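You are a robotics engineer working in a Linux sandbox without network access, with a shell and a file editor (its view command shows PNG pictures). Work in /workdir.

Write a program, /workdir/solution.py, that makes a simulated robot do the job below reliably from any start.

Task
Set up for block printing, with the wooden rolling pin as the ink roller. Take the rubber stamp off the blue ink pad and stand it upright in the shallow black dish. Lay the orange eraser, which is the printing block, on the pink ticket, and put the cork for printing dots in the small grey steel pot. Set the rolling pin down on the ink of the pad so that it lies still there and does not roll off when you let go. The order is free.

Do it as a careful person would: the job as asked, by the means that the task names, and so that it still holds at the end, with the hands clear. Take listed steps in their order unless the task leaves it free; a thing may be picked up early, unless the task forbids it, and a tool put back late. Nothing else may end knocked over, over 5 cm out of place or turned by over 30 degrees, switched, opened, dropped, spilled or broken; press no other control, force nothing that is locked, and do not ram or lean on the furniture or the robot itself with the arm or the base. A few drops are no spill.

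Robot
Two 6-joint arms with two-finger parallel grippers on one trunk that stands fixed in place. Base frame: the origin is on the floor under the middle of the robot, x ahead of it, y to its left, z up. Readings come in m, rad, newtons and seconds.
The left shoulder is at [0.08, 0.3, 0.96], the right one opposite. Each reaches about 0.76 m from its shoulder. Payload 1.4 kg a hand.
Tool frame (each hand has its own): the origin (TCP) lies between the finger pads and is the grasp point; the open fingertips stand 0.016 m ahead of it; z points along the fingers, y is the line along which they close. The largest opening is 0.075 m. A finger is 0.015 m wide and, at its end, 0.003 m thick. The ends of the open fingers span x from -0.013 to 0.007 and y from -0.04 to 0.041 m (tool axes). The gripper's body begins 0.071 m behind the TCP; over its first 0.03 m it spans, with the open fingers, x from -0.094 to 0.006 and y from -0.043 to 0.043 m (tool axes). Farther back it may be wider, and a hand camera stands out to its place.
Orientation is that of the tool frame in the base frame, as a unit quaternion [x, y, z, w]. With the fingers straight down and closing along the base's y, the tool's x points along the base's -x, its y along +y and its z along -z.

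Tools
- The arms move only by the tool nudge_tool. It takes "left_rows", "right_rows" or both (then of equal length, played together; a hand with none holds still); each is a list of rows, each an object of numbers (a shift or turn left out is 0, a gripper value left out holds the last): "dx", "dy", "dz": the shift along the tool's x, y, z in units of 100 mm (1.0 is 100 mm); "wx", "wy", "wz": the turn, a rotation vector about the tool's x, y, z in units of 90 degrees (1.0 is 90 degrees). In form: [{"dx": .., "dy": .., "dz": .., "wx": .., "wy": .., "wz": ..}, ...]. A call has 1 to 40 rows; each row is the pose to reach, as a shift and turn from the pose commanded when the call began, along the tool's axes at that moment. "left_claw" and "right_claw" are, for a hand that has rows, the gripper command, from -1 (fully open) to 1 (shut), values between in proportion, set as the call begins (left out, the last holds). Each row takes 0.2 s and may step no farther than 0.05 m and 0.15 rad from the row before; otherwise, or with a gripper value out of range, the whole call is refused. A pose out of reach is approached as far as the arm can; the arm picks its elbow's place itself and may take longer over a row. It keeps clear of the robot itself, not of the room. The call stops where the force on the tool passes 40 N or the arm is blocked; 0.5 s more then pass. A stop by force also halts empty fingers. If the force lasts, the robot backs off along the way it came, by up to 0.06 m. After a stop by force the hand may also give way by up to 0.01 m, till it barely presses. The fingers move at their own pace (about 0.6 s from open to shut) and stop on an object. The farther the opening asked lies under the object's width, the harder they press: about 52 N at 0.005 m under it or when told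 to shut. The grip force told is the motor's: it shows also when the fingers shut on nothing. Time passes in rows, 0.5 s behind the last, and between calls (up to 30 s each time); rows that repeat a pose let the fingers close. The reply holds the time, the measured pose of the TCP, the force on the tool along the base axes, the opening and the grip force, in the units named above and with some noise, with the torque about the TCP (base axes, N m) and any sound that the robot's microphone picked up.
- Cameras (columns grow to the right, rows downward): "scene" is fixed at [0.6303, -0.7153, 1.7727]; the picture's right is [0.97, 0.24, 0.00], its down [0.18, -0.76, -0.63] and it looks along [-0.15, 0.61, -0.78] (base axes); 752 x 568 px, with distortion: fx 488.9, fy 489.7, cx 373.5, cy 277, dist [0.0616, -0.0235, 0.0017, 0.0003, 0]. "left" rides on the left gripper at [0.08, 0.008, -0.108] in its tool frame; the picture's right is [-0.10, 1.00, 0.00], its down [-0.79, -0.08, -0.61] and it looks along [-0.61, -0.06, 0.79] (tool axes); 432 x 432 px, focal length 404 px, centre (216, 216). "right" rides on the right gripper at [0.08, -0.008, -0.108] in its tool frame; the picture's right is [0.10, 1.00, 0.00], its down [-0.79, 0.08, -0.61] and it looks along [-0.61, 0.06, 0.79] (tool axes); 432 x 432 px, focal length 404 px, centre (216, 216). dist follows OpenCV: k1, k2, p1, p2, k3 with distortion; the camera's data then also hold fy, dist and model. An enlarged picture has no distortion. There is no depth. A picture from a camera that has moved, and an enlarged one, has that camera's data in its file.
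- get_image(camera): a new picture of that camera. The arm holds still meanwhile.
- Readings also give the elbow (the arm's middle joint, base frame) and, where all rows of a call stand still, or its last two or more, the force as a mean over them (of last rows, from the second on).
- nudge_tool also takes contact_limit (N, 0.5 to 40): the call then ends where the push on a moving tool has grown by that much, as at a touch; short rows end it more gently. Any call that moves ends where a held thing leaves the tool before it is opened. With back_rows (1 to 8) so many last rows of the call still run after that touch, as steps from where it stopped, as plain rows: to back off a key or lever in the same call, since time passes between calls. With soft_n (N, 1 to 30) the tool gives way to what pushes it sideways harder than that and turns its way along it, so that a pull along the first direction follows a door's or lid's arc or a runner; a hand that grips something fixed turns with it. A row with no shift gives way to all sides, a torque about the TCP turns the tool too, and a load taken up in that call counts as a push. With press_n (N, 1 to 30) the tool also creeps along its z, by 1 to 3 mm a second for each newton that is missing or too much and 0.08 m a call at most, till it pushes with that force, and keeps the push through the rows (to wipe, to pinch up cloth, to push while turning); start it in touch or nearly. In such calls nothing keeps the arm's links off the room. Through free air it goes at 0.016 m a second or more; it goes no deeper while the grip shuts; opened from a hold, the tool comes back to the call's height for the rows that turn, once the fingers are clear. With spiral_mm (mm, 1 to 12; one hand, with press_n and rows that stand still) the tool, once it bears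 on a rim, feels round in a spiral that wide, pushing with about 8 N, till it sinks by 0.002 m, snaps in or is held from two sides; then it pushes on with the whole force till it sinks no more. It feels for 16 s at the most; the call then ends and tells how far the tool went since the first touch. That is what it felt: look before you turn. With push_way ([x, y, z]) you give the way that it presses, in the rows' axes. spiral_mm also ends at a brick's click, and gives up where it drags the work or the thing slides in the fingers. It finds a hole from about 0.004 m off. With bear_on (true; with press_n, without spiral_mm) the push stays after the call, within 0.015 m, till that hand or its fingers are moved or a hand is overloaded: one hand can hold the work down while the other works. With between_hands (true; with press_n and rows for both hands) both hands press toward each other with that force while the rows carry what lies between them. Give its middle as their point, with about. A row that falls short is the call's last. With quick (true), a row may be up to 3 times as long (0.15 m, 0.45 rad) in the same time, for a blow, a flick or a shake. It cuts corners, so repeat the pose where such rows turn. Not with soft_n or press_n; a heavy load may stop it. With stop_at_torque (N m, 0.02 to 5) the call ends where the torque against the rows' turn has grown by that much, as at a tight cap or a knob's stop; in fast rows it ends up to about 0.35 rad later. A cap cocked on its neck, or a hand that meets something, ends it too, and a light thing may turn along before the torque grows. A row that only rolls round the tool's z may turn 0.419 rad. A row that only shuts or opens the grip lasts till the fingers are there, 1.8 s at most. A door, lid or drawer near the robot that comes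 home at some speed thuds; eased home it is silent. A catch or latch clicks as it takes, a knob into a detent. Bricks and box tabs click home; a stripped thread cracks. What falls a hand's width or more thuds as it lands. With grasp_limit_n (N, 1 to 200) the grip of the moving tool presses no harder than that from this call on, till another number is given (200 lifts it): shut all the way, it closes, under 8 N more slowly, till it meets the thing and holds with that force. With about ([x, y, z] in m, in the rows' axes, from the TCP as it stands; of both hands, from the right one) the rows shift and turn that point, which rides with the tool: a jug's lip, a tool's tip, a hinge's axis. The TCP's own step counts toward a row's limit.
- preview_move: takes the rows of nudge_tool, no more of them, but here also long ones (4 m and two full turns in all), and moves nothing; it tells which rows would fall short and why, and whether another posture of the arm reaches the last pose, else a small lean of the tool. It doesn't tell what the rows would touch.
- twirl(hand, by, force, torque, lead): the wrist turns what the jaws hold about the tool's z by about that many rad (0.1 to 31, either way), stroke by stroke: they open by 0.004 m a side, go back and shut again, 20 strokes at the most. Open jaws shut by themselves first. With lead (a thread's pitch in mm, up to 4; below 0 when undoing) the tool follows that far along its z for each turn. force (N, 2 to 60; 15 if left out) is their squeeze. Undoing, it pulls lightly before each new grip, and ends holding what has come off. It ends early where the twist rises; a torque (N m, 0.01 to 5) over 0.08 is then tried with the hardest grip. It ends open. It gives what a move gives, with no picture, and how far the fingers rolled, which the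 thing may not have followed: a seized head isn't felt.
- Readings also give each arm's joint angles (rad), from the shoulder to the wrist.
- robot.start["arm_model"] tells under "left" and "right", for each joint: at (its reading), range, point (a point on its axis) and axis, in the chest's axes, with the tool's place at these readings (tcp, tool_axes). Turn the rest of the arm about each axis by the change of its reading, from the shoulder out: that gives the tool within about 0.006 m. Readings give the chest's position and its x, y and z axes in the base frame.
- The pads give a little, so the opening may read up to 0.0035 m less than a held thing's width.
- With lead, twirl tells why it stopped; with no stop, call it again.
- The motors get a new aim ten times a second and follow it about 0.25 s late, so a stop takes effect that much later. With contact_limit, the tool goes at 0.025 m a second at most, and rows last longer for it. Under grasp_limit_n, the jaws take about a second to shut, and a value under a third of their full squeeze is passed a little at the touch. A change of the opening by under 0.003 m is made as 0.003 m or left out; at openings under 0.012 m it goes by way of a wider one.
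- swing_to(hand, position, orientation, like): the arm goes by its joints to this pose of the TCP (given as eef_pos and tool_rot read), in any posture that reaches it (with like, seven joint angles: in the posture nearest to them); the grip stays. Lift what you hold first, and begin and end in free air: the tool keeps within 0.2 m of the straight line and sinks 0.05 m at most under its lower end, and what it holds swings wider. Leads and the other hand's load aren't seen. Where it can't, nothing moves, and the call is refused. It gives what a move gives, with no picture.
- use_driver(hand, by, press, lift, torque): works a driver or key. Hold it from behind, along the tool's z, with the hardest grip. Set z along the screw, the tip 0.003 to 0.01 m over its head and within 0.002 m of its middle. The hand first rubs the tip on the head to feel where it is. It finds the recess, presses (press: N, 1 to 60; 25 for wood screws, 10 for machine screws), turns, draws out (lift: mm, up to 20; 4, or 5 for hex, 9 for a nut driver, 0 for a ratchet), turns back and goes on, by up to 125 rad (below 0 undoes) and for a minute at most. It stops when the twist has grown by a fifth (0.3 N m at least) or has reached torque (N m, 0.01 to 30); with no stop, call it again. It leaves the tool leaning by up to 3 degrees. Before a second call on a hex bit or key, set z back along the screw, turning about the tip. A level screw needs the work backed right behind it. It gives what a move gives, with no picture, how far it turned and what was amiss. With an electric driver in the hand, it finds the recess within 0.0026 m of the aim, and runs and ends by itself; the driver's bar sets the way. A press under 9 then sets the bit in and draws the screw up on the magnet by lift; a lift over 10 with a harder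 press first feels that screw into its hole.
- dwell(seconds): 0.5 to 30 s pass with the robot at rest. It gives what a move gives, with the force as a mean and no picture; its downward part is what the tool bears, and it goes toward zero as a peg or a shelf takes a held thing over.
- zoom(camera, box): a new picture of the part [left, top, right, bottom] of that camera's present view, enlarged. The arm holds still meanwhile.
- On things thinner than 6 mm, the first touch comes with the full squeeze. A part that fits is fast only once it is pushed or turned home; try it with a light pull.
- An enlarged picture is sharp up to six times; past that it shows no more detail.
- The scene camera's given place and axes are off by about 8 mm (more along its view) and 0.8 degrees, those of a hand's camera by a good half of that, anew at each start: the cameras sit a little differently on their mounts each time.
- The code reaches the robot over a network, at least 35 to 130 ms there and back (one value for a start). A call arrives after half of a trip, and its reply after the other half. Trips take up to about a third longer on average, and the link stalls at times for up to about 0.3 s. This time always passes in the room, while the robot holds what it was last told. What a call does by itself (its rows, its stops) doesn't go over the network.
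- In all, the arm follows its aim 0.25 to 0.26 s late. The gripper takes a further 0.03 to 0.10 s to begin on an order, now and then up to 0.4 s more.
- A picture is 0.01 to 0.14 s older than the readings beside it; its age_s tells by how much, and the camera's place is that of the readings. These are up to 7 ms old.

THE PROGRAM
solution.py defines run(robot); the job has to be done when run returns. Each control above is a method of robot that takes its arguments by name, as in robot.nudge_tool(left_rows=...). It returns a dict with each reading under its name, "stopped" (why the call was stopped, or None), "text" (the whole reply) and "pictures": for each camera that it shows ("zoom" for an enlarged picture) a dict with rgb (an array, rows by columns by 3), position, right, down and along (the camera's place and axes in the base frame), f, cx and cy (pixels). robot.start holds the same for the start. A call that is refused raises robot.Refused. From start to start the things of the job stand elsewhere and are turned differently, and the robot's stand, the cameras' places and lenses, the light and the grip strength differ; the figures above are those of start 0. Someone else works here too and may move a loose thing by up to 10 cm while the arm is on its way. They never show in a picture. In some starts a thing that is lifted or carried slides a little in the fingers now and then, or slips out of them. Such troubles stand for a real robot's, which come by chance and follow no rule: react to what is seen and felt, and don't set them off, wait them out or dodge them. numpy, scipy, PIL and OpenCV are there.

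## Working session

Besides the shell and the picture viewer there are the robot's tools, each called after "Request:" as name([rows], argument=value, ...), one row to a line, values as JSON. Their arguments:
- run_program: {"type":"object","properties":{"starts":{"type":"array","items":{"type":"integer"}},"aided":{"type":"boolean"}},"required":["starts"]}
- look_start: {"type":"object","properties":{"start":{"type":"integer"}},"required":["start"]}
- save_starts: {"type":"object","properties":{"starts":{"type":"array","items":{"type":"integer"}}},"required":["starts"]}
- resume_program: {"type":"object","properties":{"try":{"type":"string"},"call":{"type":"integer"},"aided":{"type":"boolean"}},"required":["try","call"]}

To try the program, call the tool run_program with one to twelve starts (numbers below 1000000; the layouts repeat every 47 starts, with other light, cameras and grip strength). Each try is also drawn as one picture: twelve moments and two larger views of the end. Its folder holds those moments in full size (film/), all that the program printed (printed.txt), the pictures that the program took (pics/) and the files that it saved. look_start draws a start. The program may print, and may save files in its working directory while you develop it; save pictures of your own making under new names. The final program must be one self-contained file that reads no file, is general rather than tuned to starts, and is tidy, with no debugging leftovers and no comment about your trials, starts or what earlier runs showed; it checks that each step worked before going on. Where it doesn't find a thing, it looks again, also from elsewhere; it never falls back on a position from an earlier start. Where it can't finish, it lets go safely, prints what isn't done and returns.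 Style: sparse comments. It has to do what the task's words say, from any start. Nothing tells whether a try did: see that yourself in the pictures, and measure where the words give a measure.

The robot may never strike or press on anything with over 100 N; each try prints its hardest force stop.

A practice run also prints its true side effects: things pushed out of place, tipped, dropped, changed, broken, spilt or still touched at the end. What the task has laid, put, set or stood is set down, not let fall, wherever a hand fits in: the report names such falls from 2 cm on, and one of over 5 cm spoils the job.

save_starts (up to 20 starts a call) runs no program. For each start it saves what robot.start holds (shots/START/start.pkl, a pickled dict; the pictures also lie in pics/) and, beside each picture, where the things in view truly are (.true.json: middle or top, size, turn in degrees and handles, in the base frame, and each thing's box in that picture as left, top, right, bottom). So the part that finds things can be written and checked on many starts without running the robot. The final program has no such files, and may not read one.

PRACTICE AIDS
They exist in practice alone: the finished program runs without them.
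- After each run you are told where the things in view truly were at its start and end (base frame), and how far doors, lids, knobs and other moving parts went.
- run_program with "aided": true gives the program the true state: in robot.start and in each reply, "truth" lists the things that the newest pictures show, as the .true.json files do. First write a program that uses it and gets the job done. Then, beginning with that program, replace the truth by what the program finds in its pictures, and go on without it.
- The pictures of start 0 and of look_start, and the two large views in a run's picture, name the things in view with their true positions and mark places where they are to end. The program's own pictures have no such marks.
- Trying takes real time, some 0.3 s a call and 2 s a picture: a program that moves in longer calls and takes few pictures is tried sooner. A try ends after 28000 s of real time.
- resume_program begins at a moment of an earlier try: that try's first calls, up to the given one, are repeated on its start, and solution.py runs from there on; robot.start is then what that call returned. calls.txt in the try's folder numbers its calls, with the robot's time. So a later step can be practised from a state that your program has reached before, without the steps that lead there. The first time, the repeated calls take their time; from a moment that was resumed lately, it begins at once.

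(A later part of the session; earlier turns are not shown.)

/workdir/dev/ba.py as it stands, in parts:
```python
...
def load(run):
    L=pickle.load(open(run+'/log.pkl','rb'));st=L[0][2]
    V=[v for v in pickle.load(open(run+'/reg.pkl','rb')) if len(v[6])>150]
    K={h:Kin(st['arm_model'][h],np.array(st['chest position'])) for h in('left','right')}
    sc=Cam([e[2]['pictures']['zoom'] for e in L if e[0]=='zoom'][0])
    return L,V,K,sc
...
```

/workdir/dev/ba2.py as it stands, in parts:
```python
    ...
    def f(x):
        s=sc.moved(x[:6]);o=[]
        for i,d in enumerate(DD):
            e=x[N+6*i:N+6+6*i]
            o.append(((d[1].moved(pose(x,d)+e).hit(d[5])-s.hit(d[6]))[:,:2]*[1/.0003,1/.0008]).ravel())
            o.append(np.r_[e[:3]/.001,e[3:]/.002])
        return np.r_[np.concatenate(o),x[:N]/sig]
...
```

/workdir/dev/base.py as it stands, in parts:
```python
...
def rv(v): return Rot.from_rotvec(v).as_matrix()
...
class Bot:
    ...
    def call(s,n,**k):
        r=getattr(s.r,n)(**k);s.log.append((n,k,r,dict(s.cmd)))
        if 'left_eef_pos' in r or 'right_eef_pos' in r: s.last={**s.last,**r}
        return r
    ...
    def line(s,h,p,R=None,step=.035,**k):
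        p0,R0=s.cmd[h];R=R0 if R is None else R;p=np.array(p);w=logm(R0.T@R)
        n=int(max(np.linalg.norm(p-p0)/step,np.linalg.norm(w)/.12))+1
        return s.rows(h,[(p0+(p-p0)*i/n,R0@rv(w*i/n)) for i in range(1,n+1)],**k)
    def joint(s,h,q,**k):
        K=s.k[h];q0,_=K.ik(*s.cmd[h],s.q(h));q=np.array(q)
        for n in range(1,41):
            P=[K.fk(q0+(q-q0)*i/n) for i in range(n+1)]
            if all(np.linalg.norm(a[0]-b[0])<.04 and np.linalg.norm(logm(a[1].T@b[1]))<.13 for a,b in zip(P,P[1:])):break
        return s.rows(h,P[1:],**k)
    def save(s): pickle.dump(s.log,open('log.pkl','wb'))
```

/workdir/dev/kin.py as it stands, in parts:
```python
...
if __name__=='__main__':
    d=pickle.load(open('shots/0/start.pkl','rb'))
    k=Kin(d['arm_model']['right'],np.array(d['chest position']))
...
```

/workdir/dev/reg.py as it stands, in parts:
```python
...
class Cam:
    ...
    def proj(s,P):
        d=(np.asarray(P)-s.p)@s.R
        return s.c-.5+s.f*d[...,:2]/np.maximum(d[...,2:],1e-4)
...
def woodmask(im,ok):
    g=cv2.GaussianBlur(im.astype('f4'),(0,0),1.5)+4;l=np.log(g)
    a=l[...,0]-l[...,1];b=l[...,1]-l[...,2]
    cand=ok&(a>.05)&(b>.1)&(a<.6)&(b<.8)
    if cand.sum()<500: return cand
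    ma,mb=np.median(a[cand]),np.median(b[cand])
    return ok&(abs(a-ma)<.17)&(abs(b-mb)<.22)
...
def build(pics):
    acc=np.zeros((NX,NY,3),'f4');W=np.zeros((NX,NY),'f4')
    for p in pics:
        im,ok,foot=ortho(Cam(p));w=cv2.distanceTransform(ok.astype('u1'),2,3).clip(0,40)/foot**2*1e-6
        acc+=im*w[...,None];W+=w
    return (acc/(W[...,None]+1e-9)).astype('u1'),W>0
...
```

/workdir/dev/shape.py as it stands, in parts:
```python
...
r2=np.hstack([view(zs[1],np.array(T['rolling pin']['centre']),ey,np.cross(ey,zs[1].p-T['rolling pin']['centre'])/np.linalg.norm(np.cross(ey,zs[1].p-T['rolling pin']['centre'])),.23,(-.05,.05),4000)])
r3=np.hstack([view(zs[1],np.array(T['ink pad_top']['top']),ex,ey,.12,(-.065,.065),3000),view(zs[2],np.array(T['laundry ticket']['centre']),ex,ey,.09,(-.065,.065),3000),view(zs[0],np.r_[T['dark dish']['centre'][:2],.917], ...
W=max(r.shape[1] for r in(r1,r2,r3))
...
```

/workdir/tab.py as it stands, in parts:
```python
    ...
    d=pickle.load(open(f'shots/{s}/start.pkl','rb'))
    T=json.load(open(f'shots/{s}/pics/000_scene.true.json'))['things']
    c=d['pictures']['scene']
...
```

View /workdir/dev/s.png

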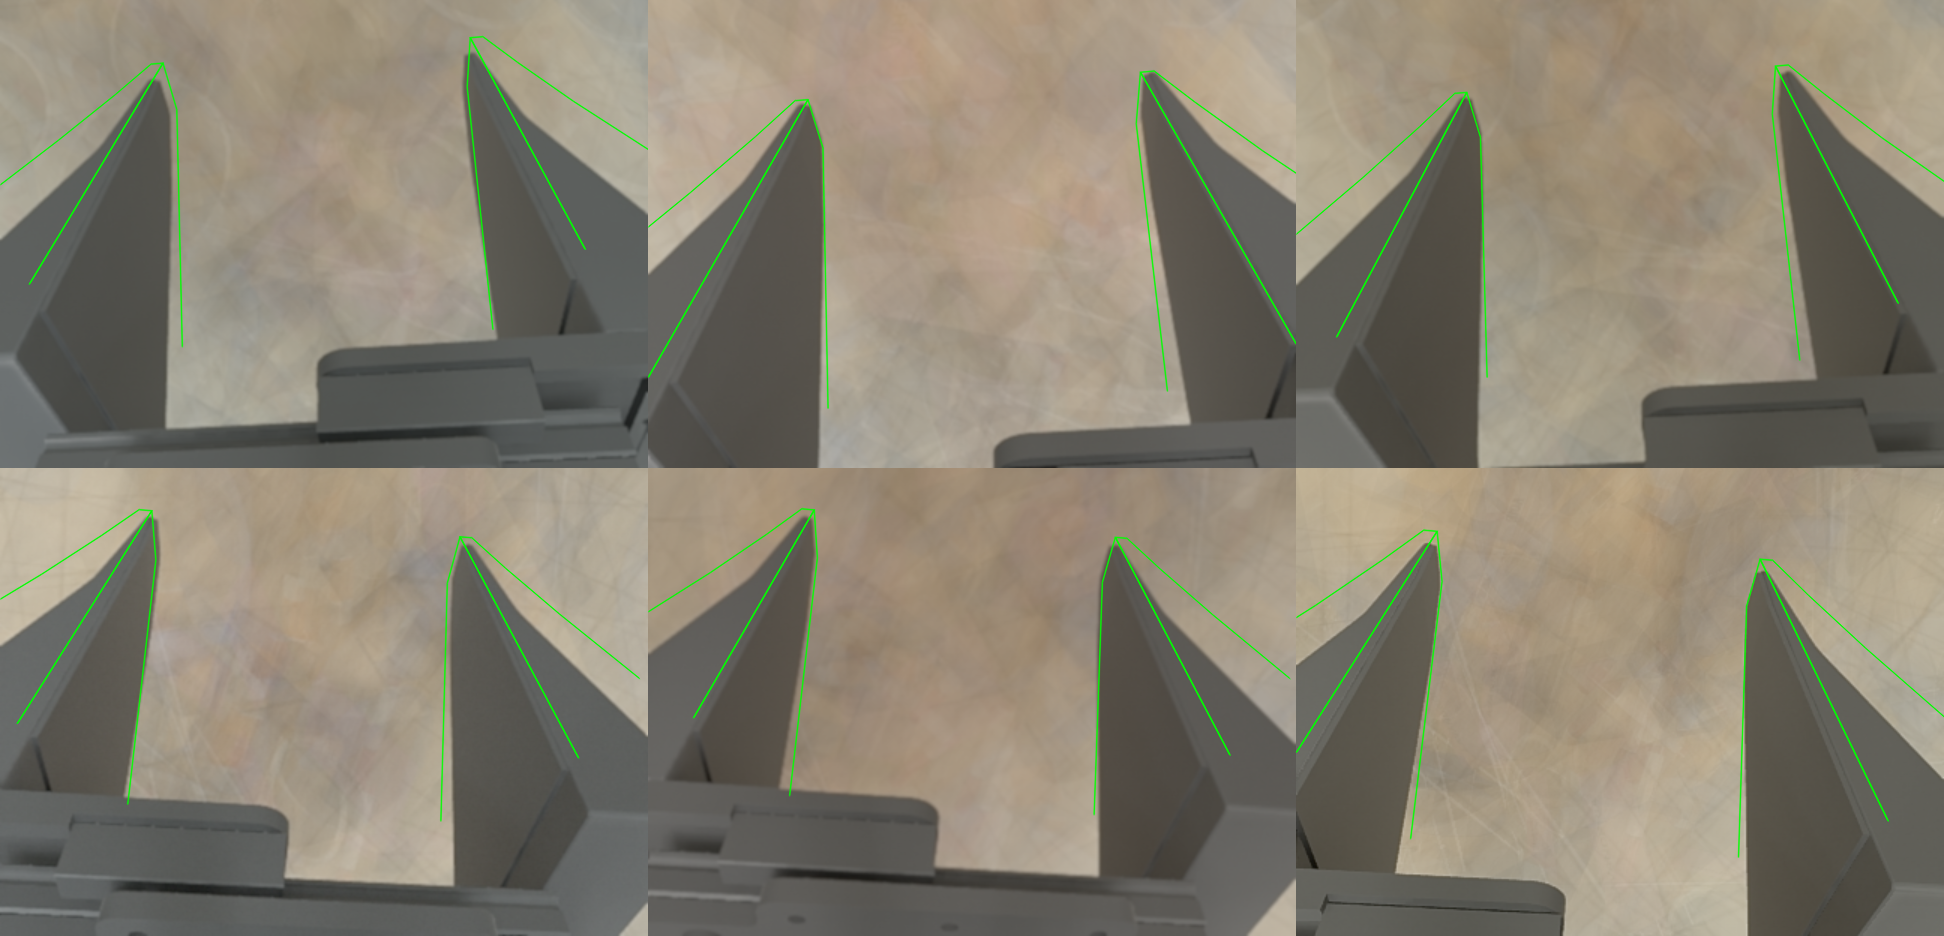

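```bash
cd /workdir; cat > dev/fing2.py <<'E'
from ba2 import *
from scipy.ndimage import map_coordinates
C=[]
for s,(x,DD) in pickle.load(open('dev/ba2.pkl','rb')).items():
  for k,h in enumerate(('left','right')):
    ds=[d for d in DD if d[0]==h];a=x[6+24*k:][:24]
    im=np.mean([d[1].rgb for d in ds],0);c=ds[0][1];Rt=ds[0][4];pt=ds[0][7]
    C.append((Cam(c.pic,Rt.T@(c.p-pt)+a[6:9],rv(a[9:12])@Rt.T@c.R),im.mean(-1),im))
def verts(m): return np.array([[-33,m[0],-13],[-14,m[1],8],[m[6],37.5,16],[5.5,m[2],16],[m[7],m[3],15],[9,m[4],-4],[13,m[5],-30]])*1e-3
def samples(m):
    V=verts(m);P=[];Tn=[]
    for sg in(-1,1):
        for a,b,n in zip(V,V[1:],(8,4,5,2,7,7)):
            for t in (np.arange(n)+.5)/n:P.append((a+(b-a)*t)*[1,sg,1]);Tn.append((b-a)*[1,sg,1]*sg)
    return np.array(P),np.array(Tn)
m=np.array([37.8,37.5,37.7,39.3,40.5,50,-7,6.5]);tr=np.zeros((6,3))
for it,w in enumerate([14,8,5,3,3,2]):
    obs=[]
    for (c,g,_),t in zip(C,tr):
        P,Tn=samples(m);P=P+t;uv=c.proj(P);d=c.proj(P+Tn*.01)-uv;n=np.c_[-d[:,1],d[:,0]];n/=np.linalg.norm(n,axis=1)[:,None]
        k=np.arange(-w,w+.01,.25);S=uv[:,None]+k[:,None]*n[:,None]
        G=cv2.GaussianBlur(g,(0,0),.7);f=lambda S:map_coordinates(G,[S[...,1],S[...,0]],order=3)
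        e=abs(f(S+n[:,None]*.5)-f(S-n[:,None]*.5));obs.append((uv+k[e.argmax(1)][:,None]*n,n))
    def F(z):
        P,_=samples(z[:8]);T=z[8:].reshape(6,3)*1e-3
        return np.concatenate([((c.proj(P+t)-o)*n).sum(1) for (c,_,_),t,(o,n) in zip(C,T,obs)]+[z[8:]/3])
    r=least_squares(F,np.r_[m,tr.ravel()*1e3],loss='soft_l1');m=r.x[:8];tr=r.x[8:].reshape(6,3)*1e-3
    print(m,np.std(r.fun[:-18]))
print(tr*1e3)
ims=[]
for (c,g,im),t in zip(C[:2],tr):
    im=cv2.resize((255*(im[130:300,:,::-1]/255)**.6).astype('u1'),None,fx=3,fy=3,interpolation=cv2.INTER_CUBIC)
    for u in (c.proj(samples(m)[0]+t)-[0,130]+.5)*3-.5:cv2.circle(im,(int(round(u[0])),int(round(u[1]))),1,(0,255,0),-1)
    ims.append(im)
cv2.imwrite('dev/s.png',np.vstack(ims))
E
python3 dev/fing2.py
```

```text
[38.91 37.91 37.55 39.44 42.   45.48 -3.49  7.79] 4.128592011059424
[39.07 37.96 37.35 39.23 42.08 45.81 -3.39  8.71] 0.7265043767013388
[39.18 38.04 37.26 39.02 42.57 46.44 -2.96  9.46] 0.7286351355893275
[39.32 38.18 37.22 38.82 43.17 47.36 -2.55 10.42] 0.6851873831674222
[39.55 38.36 37.18 38.62 44.01 48.6  -1.53 11.63] 0.6344908972320447
[39.75 38.55 37.16 38.46 44.86 49.89 -0.81 12.81] 0.564997419080919
[[-6.85 -1.5  -2.16]
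 [-5.68  1.07 -0.02]
 [-3.63  0.7  -1.48]
 [-6.21 -0.7   0.21]
 [-4.37  0.85 -1.65]
 [-6.39 -0.14 -1.03]]
```

View /workdir/dev/s.png

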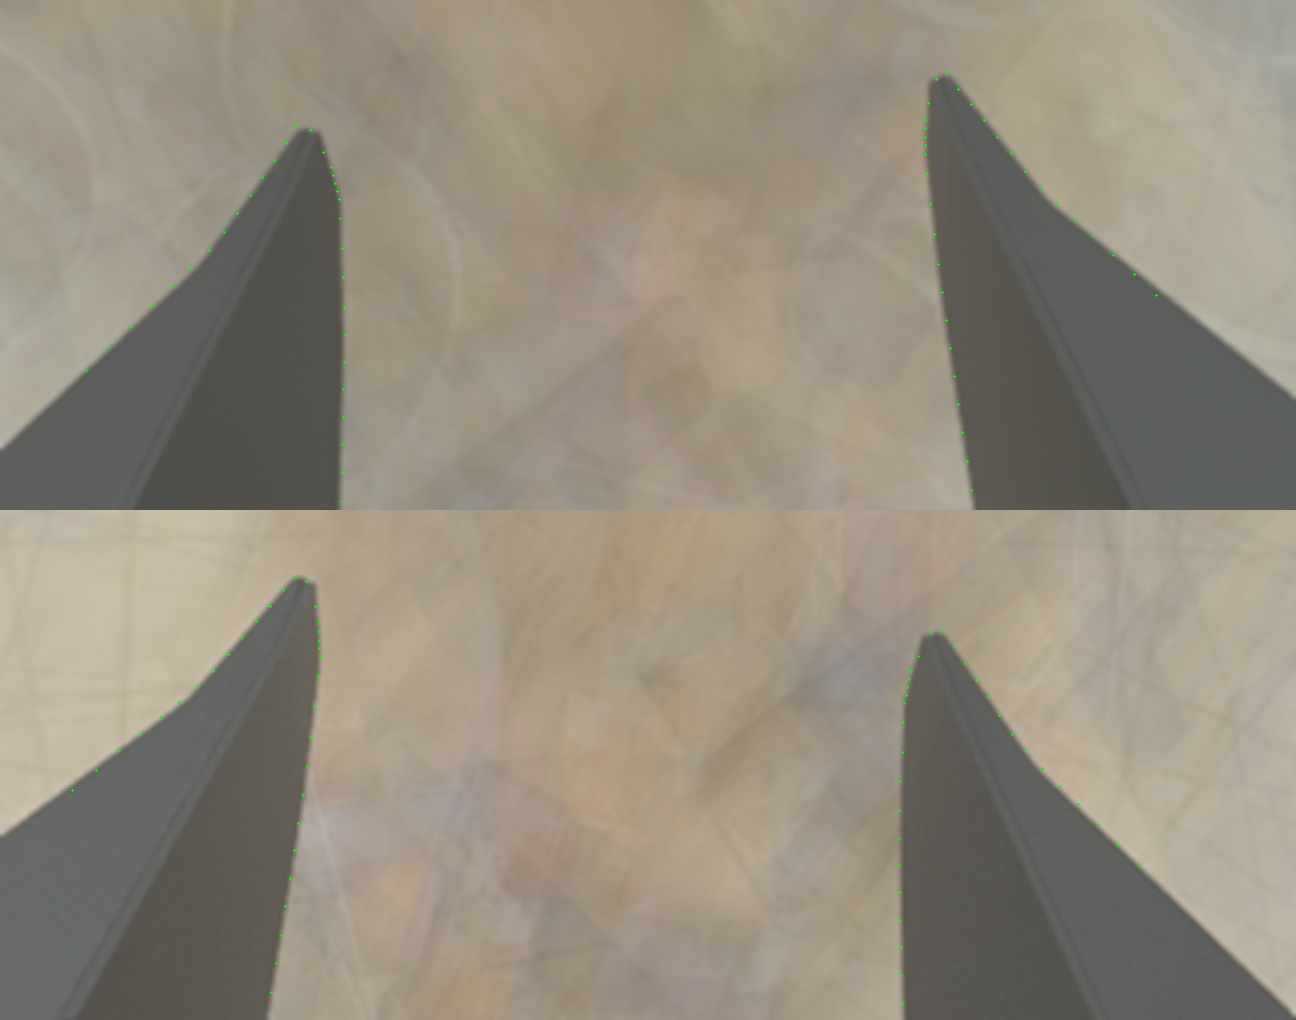

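```bash
cd /workdir; python3 - <<'E'
s=open('dev/fing2.py').read()
s=s.replace("[[-33,m[0],-13],[-14,m[1],8],[m[6],37.5,16],[5.5,m[2],16],[m[7],m[3],15],[9,m[4],-4],[13,m[5],-30]]","[[-33,m[0],-13],[-14,m[1],8],[-6,37.5,16],[5.7,m[2],16],[6.3,m[3],15.7],[6.3+.13*(15.7-m[6]),m[4],m[6]],[12.2,m[5],-30]]").replace("50,-7,6.5]","48,-10,0]").replace("[z[8:]/3]","[z[8:]/3]").replace("[14,8,5,3,3,2]","[14,8,5,3,3,2,2,2,2]")
open('dev/fing2.py','w').write(s)
E
python3 dev/fing2.py
```

```text
[38.67 37.73 37.37 39.79 41.96 45.92 -9.83 -7.47] 2.253248251117249
[  38.68   37.64   37.22   39.85   42.32   45.96  -15.61 -306.52] 0.6369739163494159
[  38.67   37.65   37.22   39.89   42.31   46.2   -15.9  1951.11] 0.6125827735078911
[ 38.68  37.66  37.24  39.9   42.33  46.24 -15.94  -2.59] 0.6217902235276808
[  38.68   37.65   37.22   39.89   42.32   46.23  -15.96 -304.26] 0.6213705396972278
[   38.69    37.66    37.24    39.9     42.34    46.24   -15.99 -1265.57] 0.6234728386678067
[  38.68   37.65   37.23   39.9    42.32   46.24  -15.95 2543.09] 0.6233511765638152
[ 38.69  37.66  37.23  39.91  42.34  46.24 -15.99  -1.99] 0.6206117289808953
[  38.69   37.65   37.23   39.91   42.32   46.25  -15.94 -504.82] 0.6217592590271788
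[[-2.27 -1.26 -2.2 ]
 [-1.19  0.94 -0.03]
 [ 0.88  0.88 -1.43]
 [-1.64 -0.85  0.21]
 [ 0.29  1.04 -1.64]
 [-1.75 -0.22 -1.02]]
```

```bash
cd /workdir; mkdir -p src; cat > src/a_geom.py <<'E'
"""Sets up for block printing: stamp into the dish, cork into the pot, eraser onto the
ticket, rolling pin onto the ink pad.

The scene camera gives a map of the counter. Matching the wood grain in the hand
cameras' pictures to that map calibrates both arms and all cameras. The things are
found by fitting their outlines, and each grip and release is planned for reach and
clearance and checked by sight.
"""
import cv2
import numpy as np
from scipy.optimize import least_squares
from scipy.spatial.transform import Rotation

COUNTER = 0.91
SIDES = ("left", "right")
EX, EY, UP = np.eye(3)
DOWN = np.diag([-1.0, 1.0, -1.0])
OPEN = 0.075
DEG = np.pi / 180


class Trouble(Exception):
    """A step did not work out; the things have to be looked at afresh."""


def turn(vector):
    return Rotation.from_rotvec(vector).as_matrix()


def about(axis, angle):
    return turn(np.multiply.outer(np.asarray(angle, float), axis))


def rotvec(matrix):
    return Rotation.from_matrix(matrix).as_rotvec()


def length(v):
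    return np.linalg.norm(v, axis=-1)


def unit(v):
    return v / (length(v)[..., None] + 1e-12)


def wrap(angle):
    return (angle + np.pi) % (2 * np.pi) - np.pi


def grid(*axes):
    return np.stack(np.meshgrid(*axes, indexing="ij"), -1).reshape(-1, len(axes))


def span(limit, step):
    n = int(round(limit / step))
    return step * np.arange(-n, n + 1)


class Pose:
    """A rigid placement, or an array of them."""

    def __init__(self, p=(0, 0, 0), R=np.eye(3)):
        self.p, self.R = np.asarray(p, float), np.asarray(R, float)

    def __mul__(self, other):
        return Pose(self.p + (self.R @ other.p[..., None])[..., 0], self.R @ other.R)

    def __getitem__(self, i):
        return Pose(self.p[i], self.R[i])

    def inverse(self):
        R = np.swapaxes(self.R, -1, -2)
        return Pose(-(R @ self.p[..., None])[..., 0], R)

    def apply(self, points):
        return self.p[..., None, :] + points @ np.swapaxes(self.R, -1, -2)

    def local(self, points):
        return (points - self.p) @ self.R

    def moved(self, twist):
        return Pose(self.p + twist[:3], turn(twist[3:]) @ self.R)

    def shifted(self, by):
        return Pose(self.p + by, self.R)

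    @property
    def yaw(self):
        return np.arctan2(self.R[..., 1, 0], self.R[..., 0, 0])


E
cat > src/d_kin.py <<'E'
class Linkage:
    """One arm's kinematics, from the robot's own model."""

    JOINTS = [0, 1, 3, 4, 5, 6]

    def __init__(self, model, chest):
        pick = lambda key: np.array(model[key], float)[self.JOINTS]
        self.at, self.range, self.axes = pick("at"), pick("range"), unit(pick("axis"))
        self.points = pick("point") + chest
        axes = Rotation.from_matrix(np.array(model["tool_axes"]).T).as_matrix()
        self.tool = Pose(np.array(model["tcp"]) + chest, axes)
        base, shoulder, elbow, wrist, swivel, roll = self.points
        centre = roll + self.axes[5] * ((swivel - roll) @ self.axes[5])
        self.centre = self.tool.local(centre)
        self.offset = length((shoulder - base)[:2])
        self.links = length(np.diff([shoulder, elbow, wrist, centre], axis=0))
        self.zero, self.signs = np.zeros(6), np.ones(6)
        angles = self.solve(self.tool)[0]
        signs = [np.sign(self.solve(self.forward(self.at + 0.05 * e))[0] - angles) @ e
                 for e in np.eye(6)]
        self.signs = np.array(signs)
        self.zero = self.at - self.signs * angles

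    def frames(self, q):
        pose, frames = Pose(), []
        for point, axis, angle in zip(self.points, self.axes, np.moveaxis(q - self.at, -1, 0)):
            R = about(axis, angle)
            pose = pose * Pose(point - R @ point, R)
            frames.append(pose)
        return frames

    def forward(self, q):
        return self.frames(q)[-1] * self.tool

    def hinges(self, q):
        frames = self.frames(q)
        points = np.stack([f.p + f.R @ p for f, p in zip(frames, self.points)], -2)
        return points, np.stack([f.R @ a for f, a in zip(frames, self.axes)], -2)

    def jacobian(self, q, point):
        points, axes = self.hinges(q)
        return np.hstack([np.cross(axes, point - points), axes]).T

    def solve(self, pose):
        """Joint angles for tool poses, and by how much each lies within reach (m)."""
        upper, fore, wrist = self.links
        centre = pose.p + pose.R @ self.centre - self.points[0]
        swing = np.arctan2(centre[..., 1], centre[..., 0])
        R = about(UP, -swing) @ pose.R
        x, z = R[..., 0], R[..., 2]
        pitch = np.arctan2(z[..., 0], -z[..., 2])
        swivel = np.arcsin(np.clip(z[..., 1], -1, 1))
        back = np.stack([-np.cos(pitch), 0 * pitch, -np.sin(pitch)], -1)
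        roll = np.arctan2((np.cross(back, x) * z).sum(-1), (back * x).sum(-1))
        out = length(centre[..., :2]) - self.offset - wrist * np.sin(pitch)
        up = centre[..., 2] + self.points[0, 2] - self.points[1, 2] + wrist * np.cos(pitch)
        reach = np.hypot(out, up)
        bend = np.arccos(np.clip((reach ** 2 - upper ** 2 - fore ** 2) / (2 * upper * fore), -1, 1))
        lean = np.arctan2(out, up) - np.arctan2(fore * np.sin(bend), upper + fore * np.cos(bend))
        angles = np.stack([swing, lean, bend, np.pi - pitch - lean - bend, swivel, roll], -1)
        return self.zero + self.signs * angles, upper + fore - reach


E
cat > dev/reach.py <<'E'
import pickle,json
exec(open('src/a_geom.py').read()+open('src/d_kin.py').read())
np.set_printoptions(linewidth=200,suppress=True,precision=3)
d=pickle.load(open('shots/0/start.pkl','rb'))
K={h:Linkage(d['arm_model'][h],np.array(d['chest position'])) for h in SIDES}
for k in K.values():
    q=np.random.default_rng(0).uniform([-1,0,.5,-1.2,.6,-2],[1,1,2,1.2,2.5,2],(500,6))
    P=k.forward(q);q2,_=k.solve(P);print(k.links,k.centre,k.signs,k.zero,np.median(abs(q2-q),0),np.percentile(length(k.forward(q2).p-P.p),[50,90]))
def best(P,yaws,dys,lowtip,maxlean=40):
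    G=grid(yaws,dys*DEG,span(80,2.5)*DEG,span(maxlean,2.5)*DEG)
    R=about(UP,G[:,0]+G[:,1])@about(EX,G[:,3])@about(EY,-G[:,2])@DOWN
    tips=np.array([[.006,0,.016],[-.006,0,.016],[-.047,0,-.028]])
    p=np.tile(P,(len(G),1));p[:,2]=lowtip+.011*abs(np.sin(G[:,3]))-(R@tips.T)[:,2].min(1)
    T=Pose(p,R);pts=T.apply(np.array([[.089,0,-.119],[-.1,.05,-.06],[-.1,-.05,-.06],[.017,.05,-.06],[.017,-.05,-.06]]))
    clear=(pts[...,2]-[.02,0,0,0,0]).min(1)>.918
    out=[]
    for h,k in K.items():
        q,sl=k.solve(T);ok=clear&(sl>.006)&((q>k.range[:,0]+.08)&(q<k.range[:,1]-.08)).all(1)
        c=np.where(ok,abs(G[:,3])/DEG+abs(G[:,1])/DEG*.3+abs(G[:,2])/DEG*.1,1e9);i=c.argmin()
        out.append((c[i],h[0],np.round(G[i,1:]/DEG)))
    return out
for s in range(47):
    T={t['name']:t for t in json.load(open(f'shots/{s}/pics/000_scene.true.json'))['things'] if 'yaw' in t and 'centre' in t}
    e=T['eraser'];y=e['yaw']*DEG;f=lambda o:' '.join(f'{h}{g}' for c,h,g in o if c<1e8) or '--'
    a=best(e['centre'],y+np.array([0,np.pi]),span(30,10),.912);b=best(e['centre'],y+np.array([.5,1.5])*np.pi,span(10,5),.912,5)
    t=best(T['laundry ticket']['centre'],span(180,10)*DEG,np.zeros(1),.913)
    print(s,e['centre'][:2],'side',f(a),'| end',f(b),'| tick',f([min(t,key=lambda o:o[0])]))
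E
python3 dev/reach.py
```

```text
[0.264 0.252 0.074] [-0.044  0.    -0.166] [-1.  1.  1.  1.  1. -1.] [-0.    -0.     0.241 -0.24   1.571 -0.   ] [0. 0. 0. 0. 0. 0.] [0. 0.]
[0.264 0.252 0.074] [-0.044 -0.    -0.166] [ 1.  1.  1.  1. -1.  1.] [ 0.    -0.     0.241 -0.24   1.571  0.   ] [0. 0. 0. 0. 0. 0.] [0. 0.]
0 [0.694, -0.046] side r[ 0. 48. 30.] | end -- | tick l[ 0. 32.  0.]
1 [0.689, 0.148] side l[-30.  48.   0.] | end -- | tick l[ 0. 32.  0.]
2 [0.689, 0.25] side l[-10.  48.   0.] | end -- | tick l[ 0. 28.  0.]
3 [0.552, 0.158] side l[  0. -10.   0.] r[ 20.  48. -22.] | end l[ 0. 20.  0.] | tick l[ 0. 40.  0.]
4 [0.742, 0.158] side l[ 10.  48. -38.] | end -- | tick l[  0. -18.   0.]
5 [0.581, 0.089] side l[ 0. 35.  0.] r[-30.  45. -22.] | end l[ 0. 40.  0.] r[ 5. 48.  0.] | tick l[ 0. 42.  0.]
6 [0.655, 0.113] side l[ 0. 48.  0.] | end -- | tick l[  0. -30.   0.]
7 [0.521, 0.105] side l[ 0.  0. -5.] r[ 0. 45.  0.] | end l[ 0. 15.  0.] | tick l[  0. -12.   0.]
8 [0.629, 0.019] side l[ 0. 48.  0.] r[20. 48.  7.] | end -- | tick l[ 0. 32.  0.]
9 [0.6, -0.031] side l[ 0. 48.  0.] r[ 0. 45.  0.] | end r[-10.  48.   0.] | tick l[ 0. 38.  0.]
10 [0.697, 0.156] side l[20. 48. 12.] | end -- | tick l[ 0. 40.  0.]
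11 [0.667, -0.031] side l[-10.  48.  32.] r[20. 48. 25.] | end -- | tick l[ 0. 32.  0.]
12 [0.61, 0.13] side l[ 0. 35.  0.] r[30. 45. 40.] | end l[  0. -32.   0.] | tick l[  0. -30.   0.]
13 [0.717, -0.208] side r[-20.  48. -22.] | end -- | tick l[ 0. 48.  0.]
14 [0.662, 0.117] side l[ 0. 48.  0.] | end -- | tick l[  0. -28.   0.]
15 [0.666, 0.149] side l[30. 48.  0.] | end l[ 0. 48.  0.] | tick l[ 0. 28.  0.]
16 [0.562, 0.076] side l[-20. -22.   0.] r[ 0. 45.  0.] | end l[ 0. 28.  0.] | tick l[  0. -25.   0.]
17 [0.682, 0.154] side l[30. 48. 12.] | end l[ 0. 48.  0.] | tick l[ 0. 38.  0.]
18 [0.624, 0.139] side l[ 0. 35.  0.] | end -- | tick l[ 0. 32.  0.]
19 [0.687, 0.111] side l[  0.  48. -12.] | end -- | tick l[  0. -28.   0.]
20 [0.638, 0.088] side l[ 0. 42.  0.] r[ 0. 48. 35.] | end -- | tick l[ 0. 32.  0.]
21 [0.511, 0.143] side l[ 0. 10.  0.] r[10. 48.  2.] | end l[0. 0. 0.] | tick l[ 0. 30.  0.]
22 [0.663, 0.085] side l[ 0. 48.  0.] | end -- | tick l[  0. -18.   0.]
23 [0.665, 0.083] side l[30. 45. 22.] | end l[ 0. 48.  0.] | tick l[ 0. 28.  0.]
24 [0.561, -0.002] side l[ 0. 38.  0.] r[ 0. 38.  0.] | end l[10. 45.  2.] r[-5. 45.  0.] | tick l[ 0. 30.  0.]
25 [0.683, 0.158] side l[ 0. 45.  0.] | end -- | tick l[ 0. 32.  0.]
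26 [0.703, -0.022] side r[30. 48. 38.] | end -- | tick l[ 0. 35.  0.]
27 [0.666, 0.1] side l[ 0. 45.  0.] | end -- | tick l[  0. -10.   0.]
28 [0.642, -0.019] side l[ 0. 48. 20.] r[30. 48. 12.] | end r[-10.  48.   0.] | tick l[ 0. 28.  0.]
29 [0.664, 0.113] side l[30. 45. 18.] | end l[ 0. 45.  0.] | tick l[ 0. 40.  0.]
30 [0.629, -0.004] side l[-30.  45. -20.] r[-10.  48.   0.] | end l[ 0. 48.  0.] | tick l[ 0. 38.  0.]
31 [0.645, -0.054] side l[  0.  48. -30.] r[ 0. 48.  0.] | end -- | tick l[ 0. 35.  0.]
32 [0.717, 0.211] side l[ 10.   0. -40.] | end -- | tick l[ 0. 30.  0.]
33 [0.659, 0.041] side l[30. 48. 20.] r[  0.  48. -32.] | end -- | tick l[ 0. 35.  0.]
34 [0.655, 0.137] side l[ 0. 42.  0.] | end -- | tick l[  0. -12.   0.]
35 [0.699, -0.162] side r[  0.  48. -12.] | end -- | tick l[ 0. 48.  7.]
36 [0.654, 0.149] side l[-30.  48. -10.] | end l[ 0. 40.  0.] | tick l[0. 0. 0.]
37 [0.64, 0.027] side l[ 0. 48.  0.] r[20. 48. 25.] | end -- | tick l[ 0. 35.  0.]
38 [0.669, 0.06] side l[10. 48. 15.] | end -- | tick l[  0. -28.   0.]
39 [0.629, 0.047] side l[30. 48.  5.] r[-20.  48. -20.] | end l[ 0. 45.  0.] | tick l[ 0. 42.  0.]
40 [0.582, 0.069] side l[ 0. 32.  0.] r[30. 48. 18.] | end l[ -5. -35.   2.] r[ 0. 48.  0.] | tick l[ 0. 35.  0.]
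41 [0.606, -0.1] side l[  0.  48. -30.] r[ 0. 32.  0.] | end -- | tick l[ 0. 48. 10.]
42 [0.702, -0.173] side r[30. 48. 12.] | end -- | tick l[ 0. 50. 12.]
43 [0.65, 0.107] side l[10. 48.  0.] | end l[-10.  48.  -2.] | tick l[  0. -12.   0.]
44 [0.704, 0.133] side l[20. 48. 22.] | end -- | tick l[  0. -12.   0.]
45 [0.753, -0.048] side -- | end -- | tick l[ 0. 32.  0.]
46 [0.667, 0.131] side l[-20.  48.   0.] | end l[10. 48.  2.] | tick l[ 0. 30.  0.]
```

```bash
cd /workdir; cat > dev/p3.py <<'E'
def run(robot):
    b=Bot(robot);c=robot.start['pictures']['scene']
    park=np.array([-1.4,-.25,0,1.1,1.2,1.57,0])
    for h in('left','right'):
        p,R=b.cmd[h]
        b.line(h,[p[0]-.02,p[1],1.025]);b.joint(h,park)
    for y in(-.42,-.14,.14,.42):
        u,v=proj(c,np.array([[x,y+d,.91] for x in(.35,.85) for d in(-.17,.17)]))
        b.call('zoom',camera='scene',box=[int(max(0,u.min())),int(max(0,v.min())),int(min(752,u.max())),int(min(568,v.max()))])
    for h in('left','right'):
        b.joint(h,[0,-.25,0,1.1,1.2,1.57,0])
        for q in ([.3,.4,1,1.2,1.3,-1.9],[.8,.5,1.3,.65,2.4,-.9],[.6,0,1.5,1.2,2.3,-.6],[-.1,.4,1,1.3,.7,.8],[.4,.3,1,1.4,1.6,1],[.5,-.1,1.7,.7,1.5,1.7]):
            b.joint(h,np.insert(np.array(q),2,0));b.call('get_image',camera=h)
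        b.joint(h,[0,-.25,0,1.1,1.2,1.57,0]);b.joint(h,park)
    b.save()
E
cat dev/base.py dev/p3.py > solution.py
```

```text
(no output)
```

Request:
run_program(starts=[2,4,5,9,13,31,45,50], aided=true)

```text
start 2: the program ran to its end; ended at 64 s after 38 calls; force stops 0; side effects: none; picture: runs/009_start2/film.png
truly, at the start (base frame, m): rubber stamp middle [0.514, 0.084, 0.963], turned -90.0 degrees; dark dish middle [0.559, -0.19, 0.926], turned -100.0 degrees; eraser middle [0.689, 0.25, 0.916], turned 29.0 degrees; laundry ticket middle [0.601, 0.431, 0.911], turned 57.0 degrees; cork middle [0.543, 0.262, 0.921], turned -149.0 degrees; small steel pot middle [0.481, 0.462, 0.943], turned 74.0 degrees; rolling pin middle [0.425, 0.084, 0.938], turned -90.0 degrees; ink pad top [0.514, 0.084, 0.924], turned -90.0 degrees; ink pad middle [0.55, 0.084, 0.918], turned -90.0 degrees
truly, at the end (base frame, m): rubber stamp middle [0.514, 0.084, 0.963], turned -90.0 degrees; dark dish middle [0.559, -0.19, 0.926], turned -100.0 degrees; eraser middle [0.689, 0.25, 0.916], turned 29.0 degrees; laundry ticket middle [0.601, 0.431, 0.911], turned 57.0 degrees; cork middle [0.543, 0.262, 0.921], turned -149.0 degrees; small steel pot middle [0.481, 0.462, 0.943], turned 74.0 degrees; rolling pin middle [0.425, 0.084, 0.938], turned -90.0 degrees; ink pad top [0.514, 0.084, 0.924], turned -90.0 degrees

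start 4: the program ran to its end; ended at 60 s after 38 calls; force stops 0; side effects: none; picture: runs/009_start4/film.png
truly, at the start (base frame, m): rubber stamp middle [0.514, -0.118, 0.963], turned -90.0 degrees; dark dish middle [0.674, -0.313, 0.926], turned 67.0 degrees; eraser middle [0.742, 0.158, 0.916], turned 5.0 degrees; laundry ticket middle [0.592, 0.195, 0.911], turned -75.0 degrees; cork middle [0.404, 0.061, 0.921], turned 51.0 degrees; small steel pot middle [0.488, 0.244, 0.943], turned -102.0 degrees; rolling pin middle [0.416, -0.235, 0.938], turned -94.0 degrees; ink pad top [0.514, -0.118, 0.924], turned -90.0 degrees
truly, at the end (base frame, m): rubber stamp middle [0.514, -0.118, 0.963], turned -90.0 degrees; dark dish middle [0.674, -0.313, 0.926], turned 67.0 degrees; eraser middle [0.742, 0.158, 0.916], turned 5.0 degrees; laundry ticket middle [0.592, 0.195, 0.911], turned -75.0 degrees; cork middle [0.404, 0.061, 0.921], turned 51.0 degrees; small steel pot middle [0.488, 0.244, 0.943], turned -102.0 degrees; rolling pin middle [0.416, -0.235, 0.938], turned -94.0 degrees; ink pad top [0.514, -0.118, 0.924], turned -90.0 degrees

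start 5: the program ran to its end; ended at 61 s after 38 calls; force stops 0; side effects: none; picture: runs/009_start5/film.png
truly, at the start (base frame, m): rubber stamp middle [0.514, -0.127, 0.963], turned -90.0 degrees; dark dish middle [0.557, -0.356, 0.926], turned -101.0 degrees; eraser middle [0.581, 0.089, 0.916], turned 119.0 degrees; laundry ticket middle [0.665, 0.164, 0.911], turned -177.0 degrees; cork middle [0.63, -0.022, 0.921], turned -11.0 degrees; small steel pot middle [0.507, 0.288, 0.943], turned 137.0 degrees; rolling pin middle [0.425, -0.127, 0.938], turned -90.0 degrees; ink pad top [0.514, -0.127, 0.924], turned -90.0 degrees; ink pad middle [0.55, -0.127, 0.918], turned -90.0 degrees; cupboard door middle [0.427, -0.145, 0.51], turned to 0.0 degrees (shut 0.0, open 94.0)
truly, at the end (base frame, m): rubber stamp middle [0.514, -0.127, 0.963], turned -90.0 degrees; dark dish middle [0.557, -0.356, 0.926], turned -101.0 degrees; eraser middle [0.581, 0.089, 0.916], turned 119.0 degrees; laundry ticket middle [0.665, 0.164, 0.911], turned -177.0 degrees; cork middle [0.63, -0.022, 0.921], turned -11.0 degrees; small steel pot middle [0.507, 0.288, 0.943], turned 137.0 degrees; rolling pin middle [0.425, -0.127, 0.938], turned -90.0 degrees; ink pad top [0.514, -0.127, 0.924], turned -90.0 degrees
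truly, parts that move: cupboard door turns from 0 (shut) to 94 (open) degrees: 0 at the start, 0 to 0 on the way, 0 at the end

start 9: the program ran to its end; ended at 64 s after 38 calls; force stops 0; side effects: none; picture: runs/009_start9/film.png
truly, at the start (base frame, m): rubber stamp middle [0.514, -0.14, 0.963], turned -90.0 degrees; dark dish middle [0.687, -0.331, 0.926], turned 90.0 degrees; eraser middle [0.6, -0.031, 0.916], turned -13.0 degrees; laundry ticket middle [0.657, 0.209, 0.911], turned -76.0 degrees; cork middle [0.563, 0.145, 0.921], turned 120.0 degrees; small steel pot middle [0.452, 0.237, 0.943], turned -19.0 degrees; rolling pin middle [0.426, -0.14, 0.938], turned -90.0 degrees; ink pad top [0.514, -0.14, 0.924], turned -90.0 degrees; ink pad middle [0.55, -0.14, 0.918], turned -90.0 degrees; cupboard door middle [0.427, -0.145, 0.51], turned to 0.0 degrees (shut 0.0, open 94.0)
truly, at the end (base frame, m): rubber stamp middle [0.514, -0.14, 0.963], turned -90.0 degrees; dark dish middle [0.687, -0.331, 0.926], turned 90.0 degrees; eraser middle [0.6, -0.031, 0.916], turned -13.0 degrees; laundry ticket middle [0.657, 0.209, 0.911], turned -76.0 degrees; cork middle [0.563, 0.145, 0.921], turned 120.0 degrees; small steel pot middle [0.452, 0.237, 0.943], turned -19.0 degrees; rolling pin middle [0.426, -0.14, 0.938], turned -90.0 degrees; ink pad top [0.514, -0.14, 0.924], turned -90.0 degrees
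truly, parts that move: cupboard door turns from 0 (shut) to 94 (open) degrees: 0 at the start, 0 to 0 on the way, 0 at the end

start 13: the program ran to its end; ended at 61 s after 38 calls; force stops 0; side effects: none; picture: runs/009_start13/film.png
truly, at the start (base frame, m): rubber stamp middle [0.575, -0.29, 0.963], turned -90.0 degrees; dark dish middle [0.654, -0.456, 0.926], turned -72.0 degrees; eraser middle [0.717, -0.208, 0.916], turned -108.0 degrees; laundry ticket middle [0.664, 0.07, 0.911], turned -137.0 degrees; cork middle [0.553, -0.09, 0.921], turned 50.0 degrees; small steel pot middle [0.49, 0.09, 0.943], turned -37.0 degrees; rolling pin middle [0.436, -0.254, 0.938], turned 89.0 degrees; ink pad top [0.575, -0.29, 0.924], turned -90.0 degrees; ink pad middle [0.611, -0.29, 0.918], turned -90.0 degrees; cupboard door middle [0.427, -0.245, 0.51], turned to 0.0 degrees (shut 0.0, open 94.0)
truly, at the end (base frame, m): rubber stamp middle [0.575, -0.29, 0.963], turned -90.0 degrees; dark dish middle [0.654, -0.456, 0.926], turned -72.0 degrees; eraser middle [0.717, -0.208, 0.916], turned -108.0 degrees; laundry ticket middle [0.664, 0.07, 0.911], turned -137.0 degrees; cork middle [0.553, -0.09, 0.921], turned 50.0 degrees; small steel pot middle [0.49, 0.09, 0.943], turned -37.0 degrees; rolling pin middle [0.436, -0.254, 0.938], turned 89.0 degrees; ink pad top [0.575, -0.29, 0.924], turned -90.0 degrees
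truly, parts that move: cupboard door turns from 0 (shut) to 94 (open) degrees: 0 at the start, 0 to 0 on the way, 0 at the end

start 31: the program ran to its end; ended at 61 s after 38 calls; force stops 0; side effects: none; picture: runs/009_start31/film.png
truly, at the start (base frame, m): rubber stamp middle [0.514, -0.154, 0.963], turned -90.0 degrees; dark dish middle [0.606, -0.312, 0.926], turned -85.0 degrees; eraser middle [0.645, -0.054, 0.916], turned -177.0 degrees; laundry ticket middle [0.649, 0.224, 0.911], turned 178.0 degrees; cork middle [0.49, -0.063, 0.92], turned 106.0 degrees; small steel pot middle [0.526, 0.231, 0.943], turned -129.0 degrees; rolling pin middle [0.425, -0.154, 0.938], turned -90.0 degrees; ink pad top [0.514, -0.154, 0.924], turned -90.0 degrees; ink pad middle [0.55, -0.154, 0.918], turned -90.0 degrees; cupboard door middle [0.427, -0.045, 0.51], turned to 0.0 degrees (shut 0.0, open 94.0)
truly, at the end (base frame, m): rubber stamp middle [0.514, -0.154, 0.963], turned -90.0 degrees; dark dish middle [0.606, -0.312, 0.926], turned -85.0 degrees; eraser middle [0.645, -0.054, 0.916], turned -177.0 degrees; laundry ticket middle [0.649, 0.224, 0.911], turned 178.0 degrees; cork middle [0.49, -0.063, 0.92], turned 106.0 degrees; small steel pot middle [0.526, 0.231, 0.943], turned -129.0 degrees; rolling pin middle [0.425, -0.154, 0.938], turned -90.0 degrees; ink pad top [0.514, -0.154, 0.924], turned -90.0 degrees
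truly, parts that move: cupboard door turns from 0 (shut) to 94 (open) degrees: 0 at the start, 0 to 0 on the way, 0 at the end

start 45: the program ran to its end; ended at 61 s after 38 calls; force stops 0; side effects: none; picture: runs/009_start45/film.png
truly, at the start (base frame, m): rubber stamp middle [0.514, -0.159, 0.963], turned -90.0 degrees; dark dish middle [0.572, -0.311, 0.926], turned -2.0 degrees; eraser middle [0.753, -0.048, 0.916], turned 7.0 degrees; laundry ticket middle [0.636, 0.238, 0.911], turned -86.0 degrees; cork middle [0.561, -0.022, 0.921], turned 73.0 degrees; small steel pot middle [0.479, 0.256, 0.943], turned 177.0 degrees; rolling pin middle [0.41, -0.215, 0.938], turned 94.0 degrees; ink pad top [0.514, -0.159, 0.924], turned -90.0 degrees; ink pad middle [0.55, -0.159, 0.918], turned -90.0 degrees
truly, at the end (base frame, m): rubber stamp middle [0.514, -0.159, 0.963], turned -90.0 degrees; dark dish middle [0.572, -0.311, 0.926], turned -2.0 degrees; eraser middle [0.753, -0.048, 0.916], turned 7.0 degrees; laundry ticket middle [0.636, 0.238, 0.911], turned -86.0 degrees; cork middle [0.561, -0.022, 0.921], turned 73.0 degrees; small steel pot middle [0.479, 0.256, 0.943], turned 177.0 degrees; rolling pin middle [0.41, -0.215, 0.938], turned 94.0 degrees; ink pad top [0.514, -0.159, 0.924], turned -90.0 degrees

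start 50: the program ran to its end; ended at 62 s after 38 calls; force stops 0; side effects: none; picture: runs/009_start50/film.png
truly, at the start (base frame, m): rubber stamp middle [0.514, -0.139, 0.963], turned -90.0 degrees; dark dish middle [0.629, -0.391, 0.926], turned -51.0 degrees; eraser middle [0.552, 0.158, 0.916], turned 49.0 degrees; laundry ticket middle [0.654, 0.166, 0.911], turned -122.0 degrees; cork middle [0.613, -0.019, 0.921], turned 135.0 degrees; small steel pot middle [0.453, 0.275, 0.943], turned -32.0 degrees; rolling pin middle [0.413, -0.128, 0.938], turned -90.0 degrees; ink pad top [0.514, -0.139, 0.924], turned -90.0 degrees; ink pad middle [0.55, -0.139, 0.918], turned -90.0 degrees
truly, at the end (base frame, m): rubber stamp middle [0.514, -0.139, 0.963], turned -90.0 degrees; dark dish middle [0.629, -0.391, 0.926], turned -51.0 degrees; eraser middle [0.552, 0.158, 0.916], turned 49.0 degrees; laundry ticket middle [0.654, 0.166, 0.911], turned -122.0 degrees; cork middle [0.613, -0.019, 0.921], turned 135.0 degrees; small steel pot middle [0.453, 0.275, 0.943], turned -32.0 degrees; rolling pin middle [0.413, -0.128, 0.938], turned -90.0 degrees; ink pad top [0.514, -0.139, 0.924], turned -90.0 degrees
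```

```bash
cd /workdir; cat > dev/mos.py <<'E'
from reg import *
import glob
ims=[]
for s in (2,4,5,9,31,50):
    L=pickle.load(open(f'runs/009_start{s}/log.pkl','rb'))
    zs=[e[2]['pictures']['zoom'] for e in L if e[0]=='zoom']
    im,ok=build(zs);y0=int((L[0][2]['truth'][0]['centre'][1]+.7)*1000)-350;y0=max(y0,0)
    im=im[50:520,y0:y0+900];ok=ok[50:520,y0:y0+900]
    l=np.log(cv2.GaussianBlur(im.astype('f4'),(0,0),1.2)+4);a=l[...,0]-l[...,1];b=l[...,1]-l[...,2]
    m=woodmask(im,ok);ma,mb=np.median(a[m]),np.median(b[m]);print(s,ma,mb,np.median(im[m],0))
    yl=(b-mb)-1.3*(a-ma)
    ims.append(np.hstack([im[...,::-1],cv2.cvtColor((128+yl*600).clip(0,255).astype('u1'),8)]))
o=np.vstack(ims);cv2.imwrite('dev/s.png',cv2.resize(np.hstack([o[:1410],o[1410:]]),None,fx=.55,fy=.55,interpolation=cv2.INTER_AREA))
E
python3 dev/mos.py
```

```text
2 0.15087938 0.3153913 [162. 142. 103.]
4 0.15315819 0.2910967 [121. 103.  77.]
5 0.22238493 0.32881594 [148. 116.  82.]
9 0.22103024 0.3110814 [151. 122.  88.]
31 0.18768883 0.33774376 [132. 108.  76.]
50 0.21128964 0.30323648 [166. 132.  96.]
```

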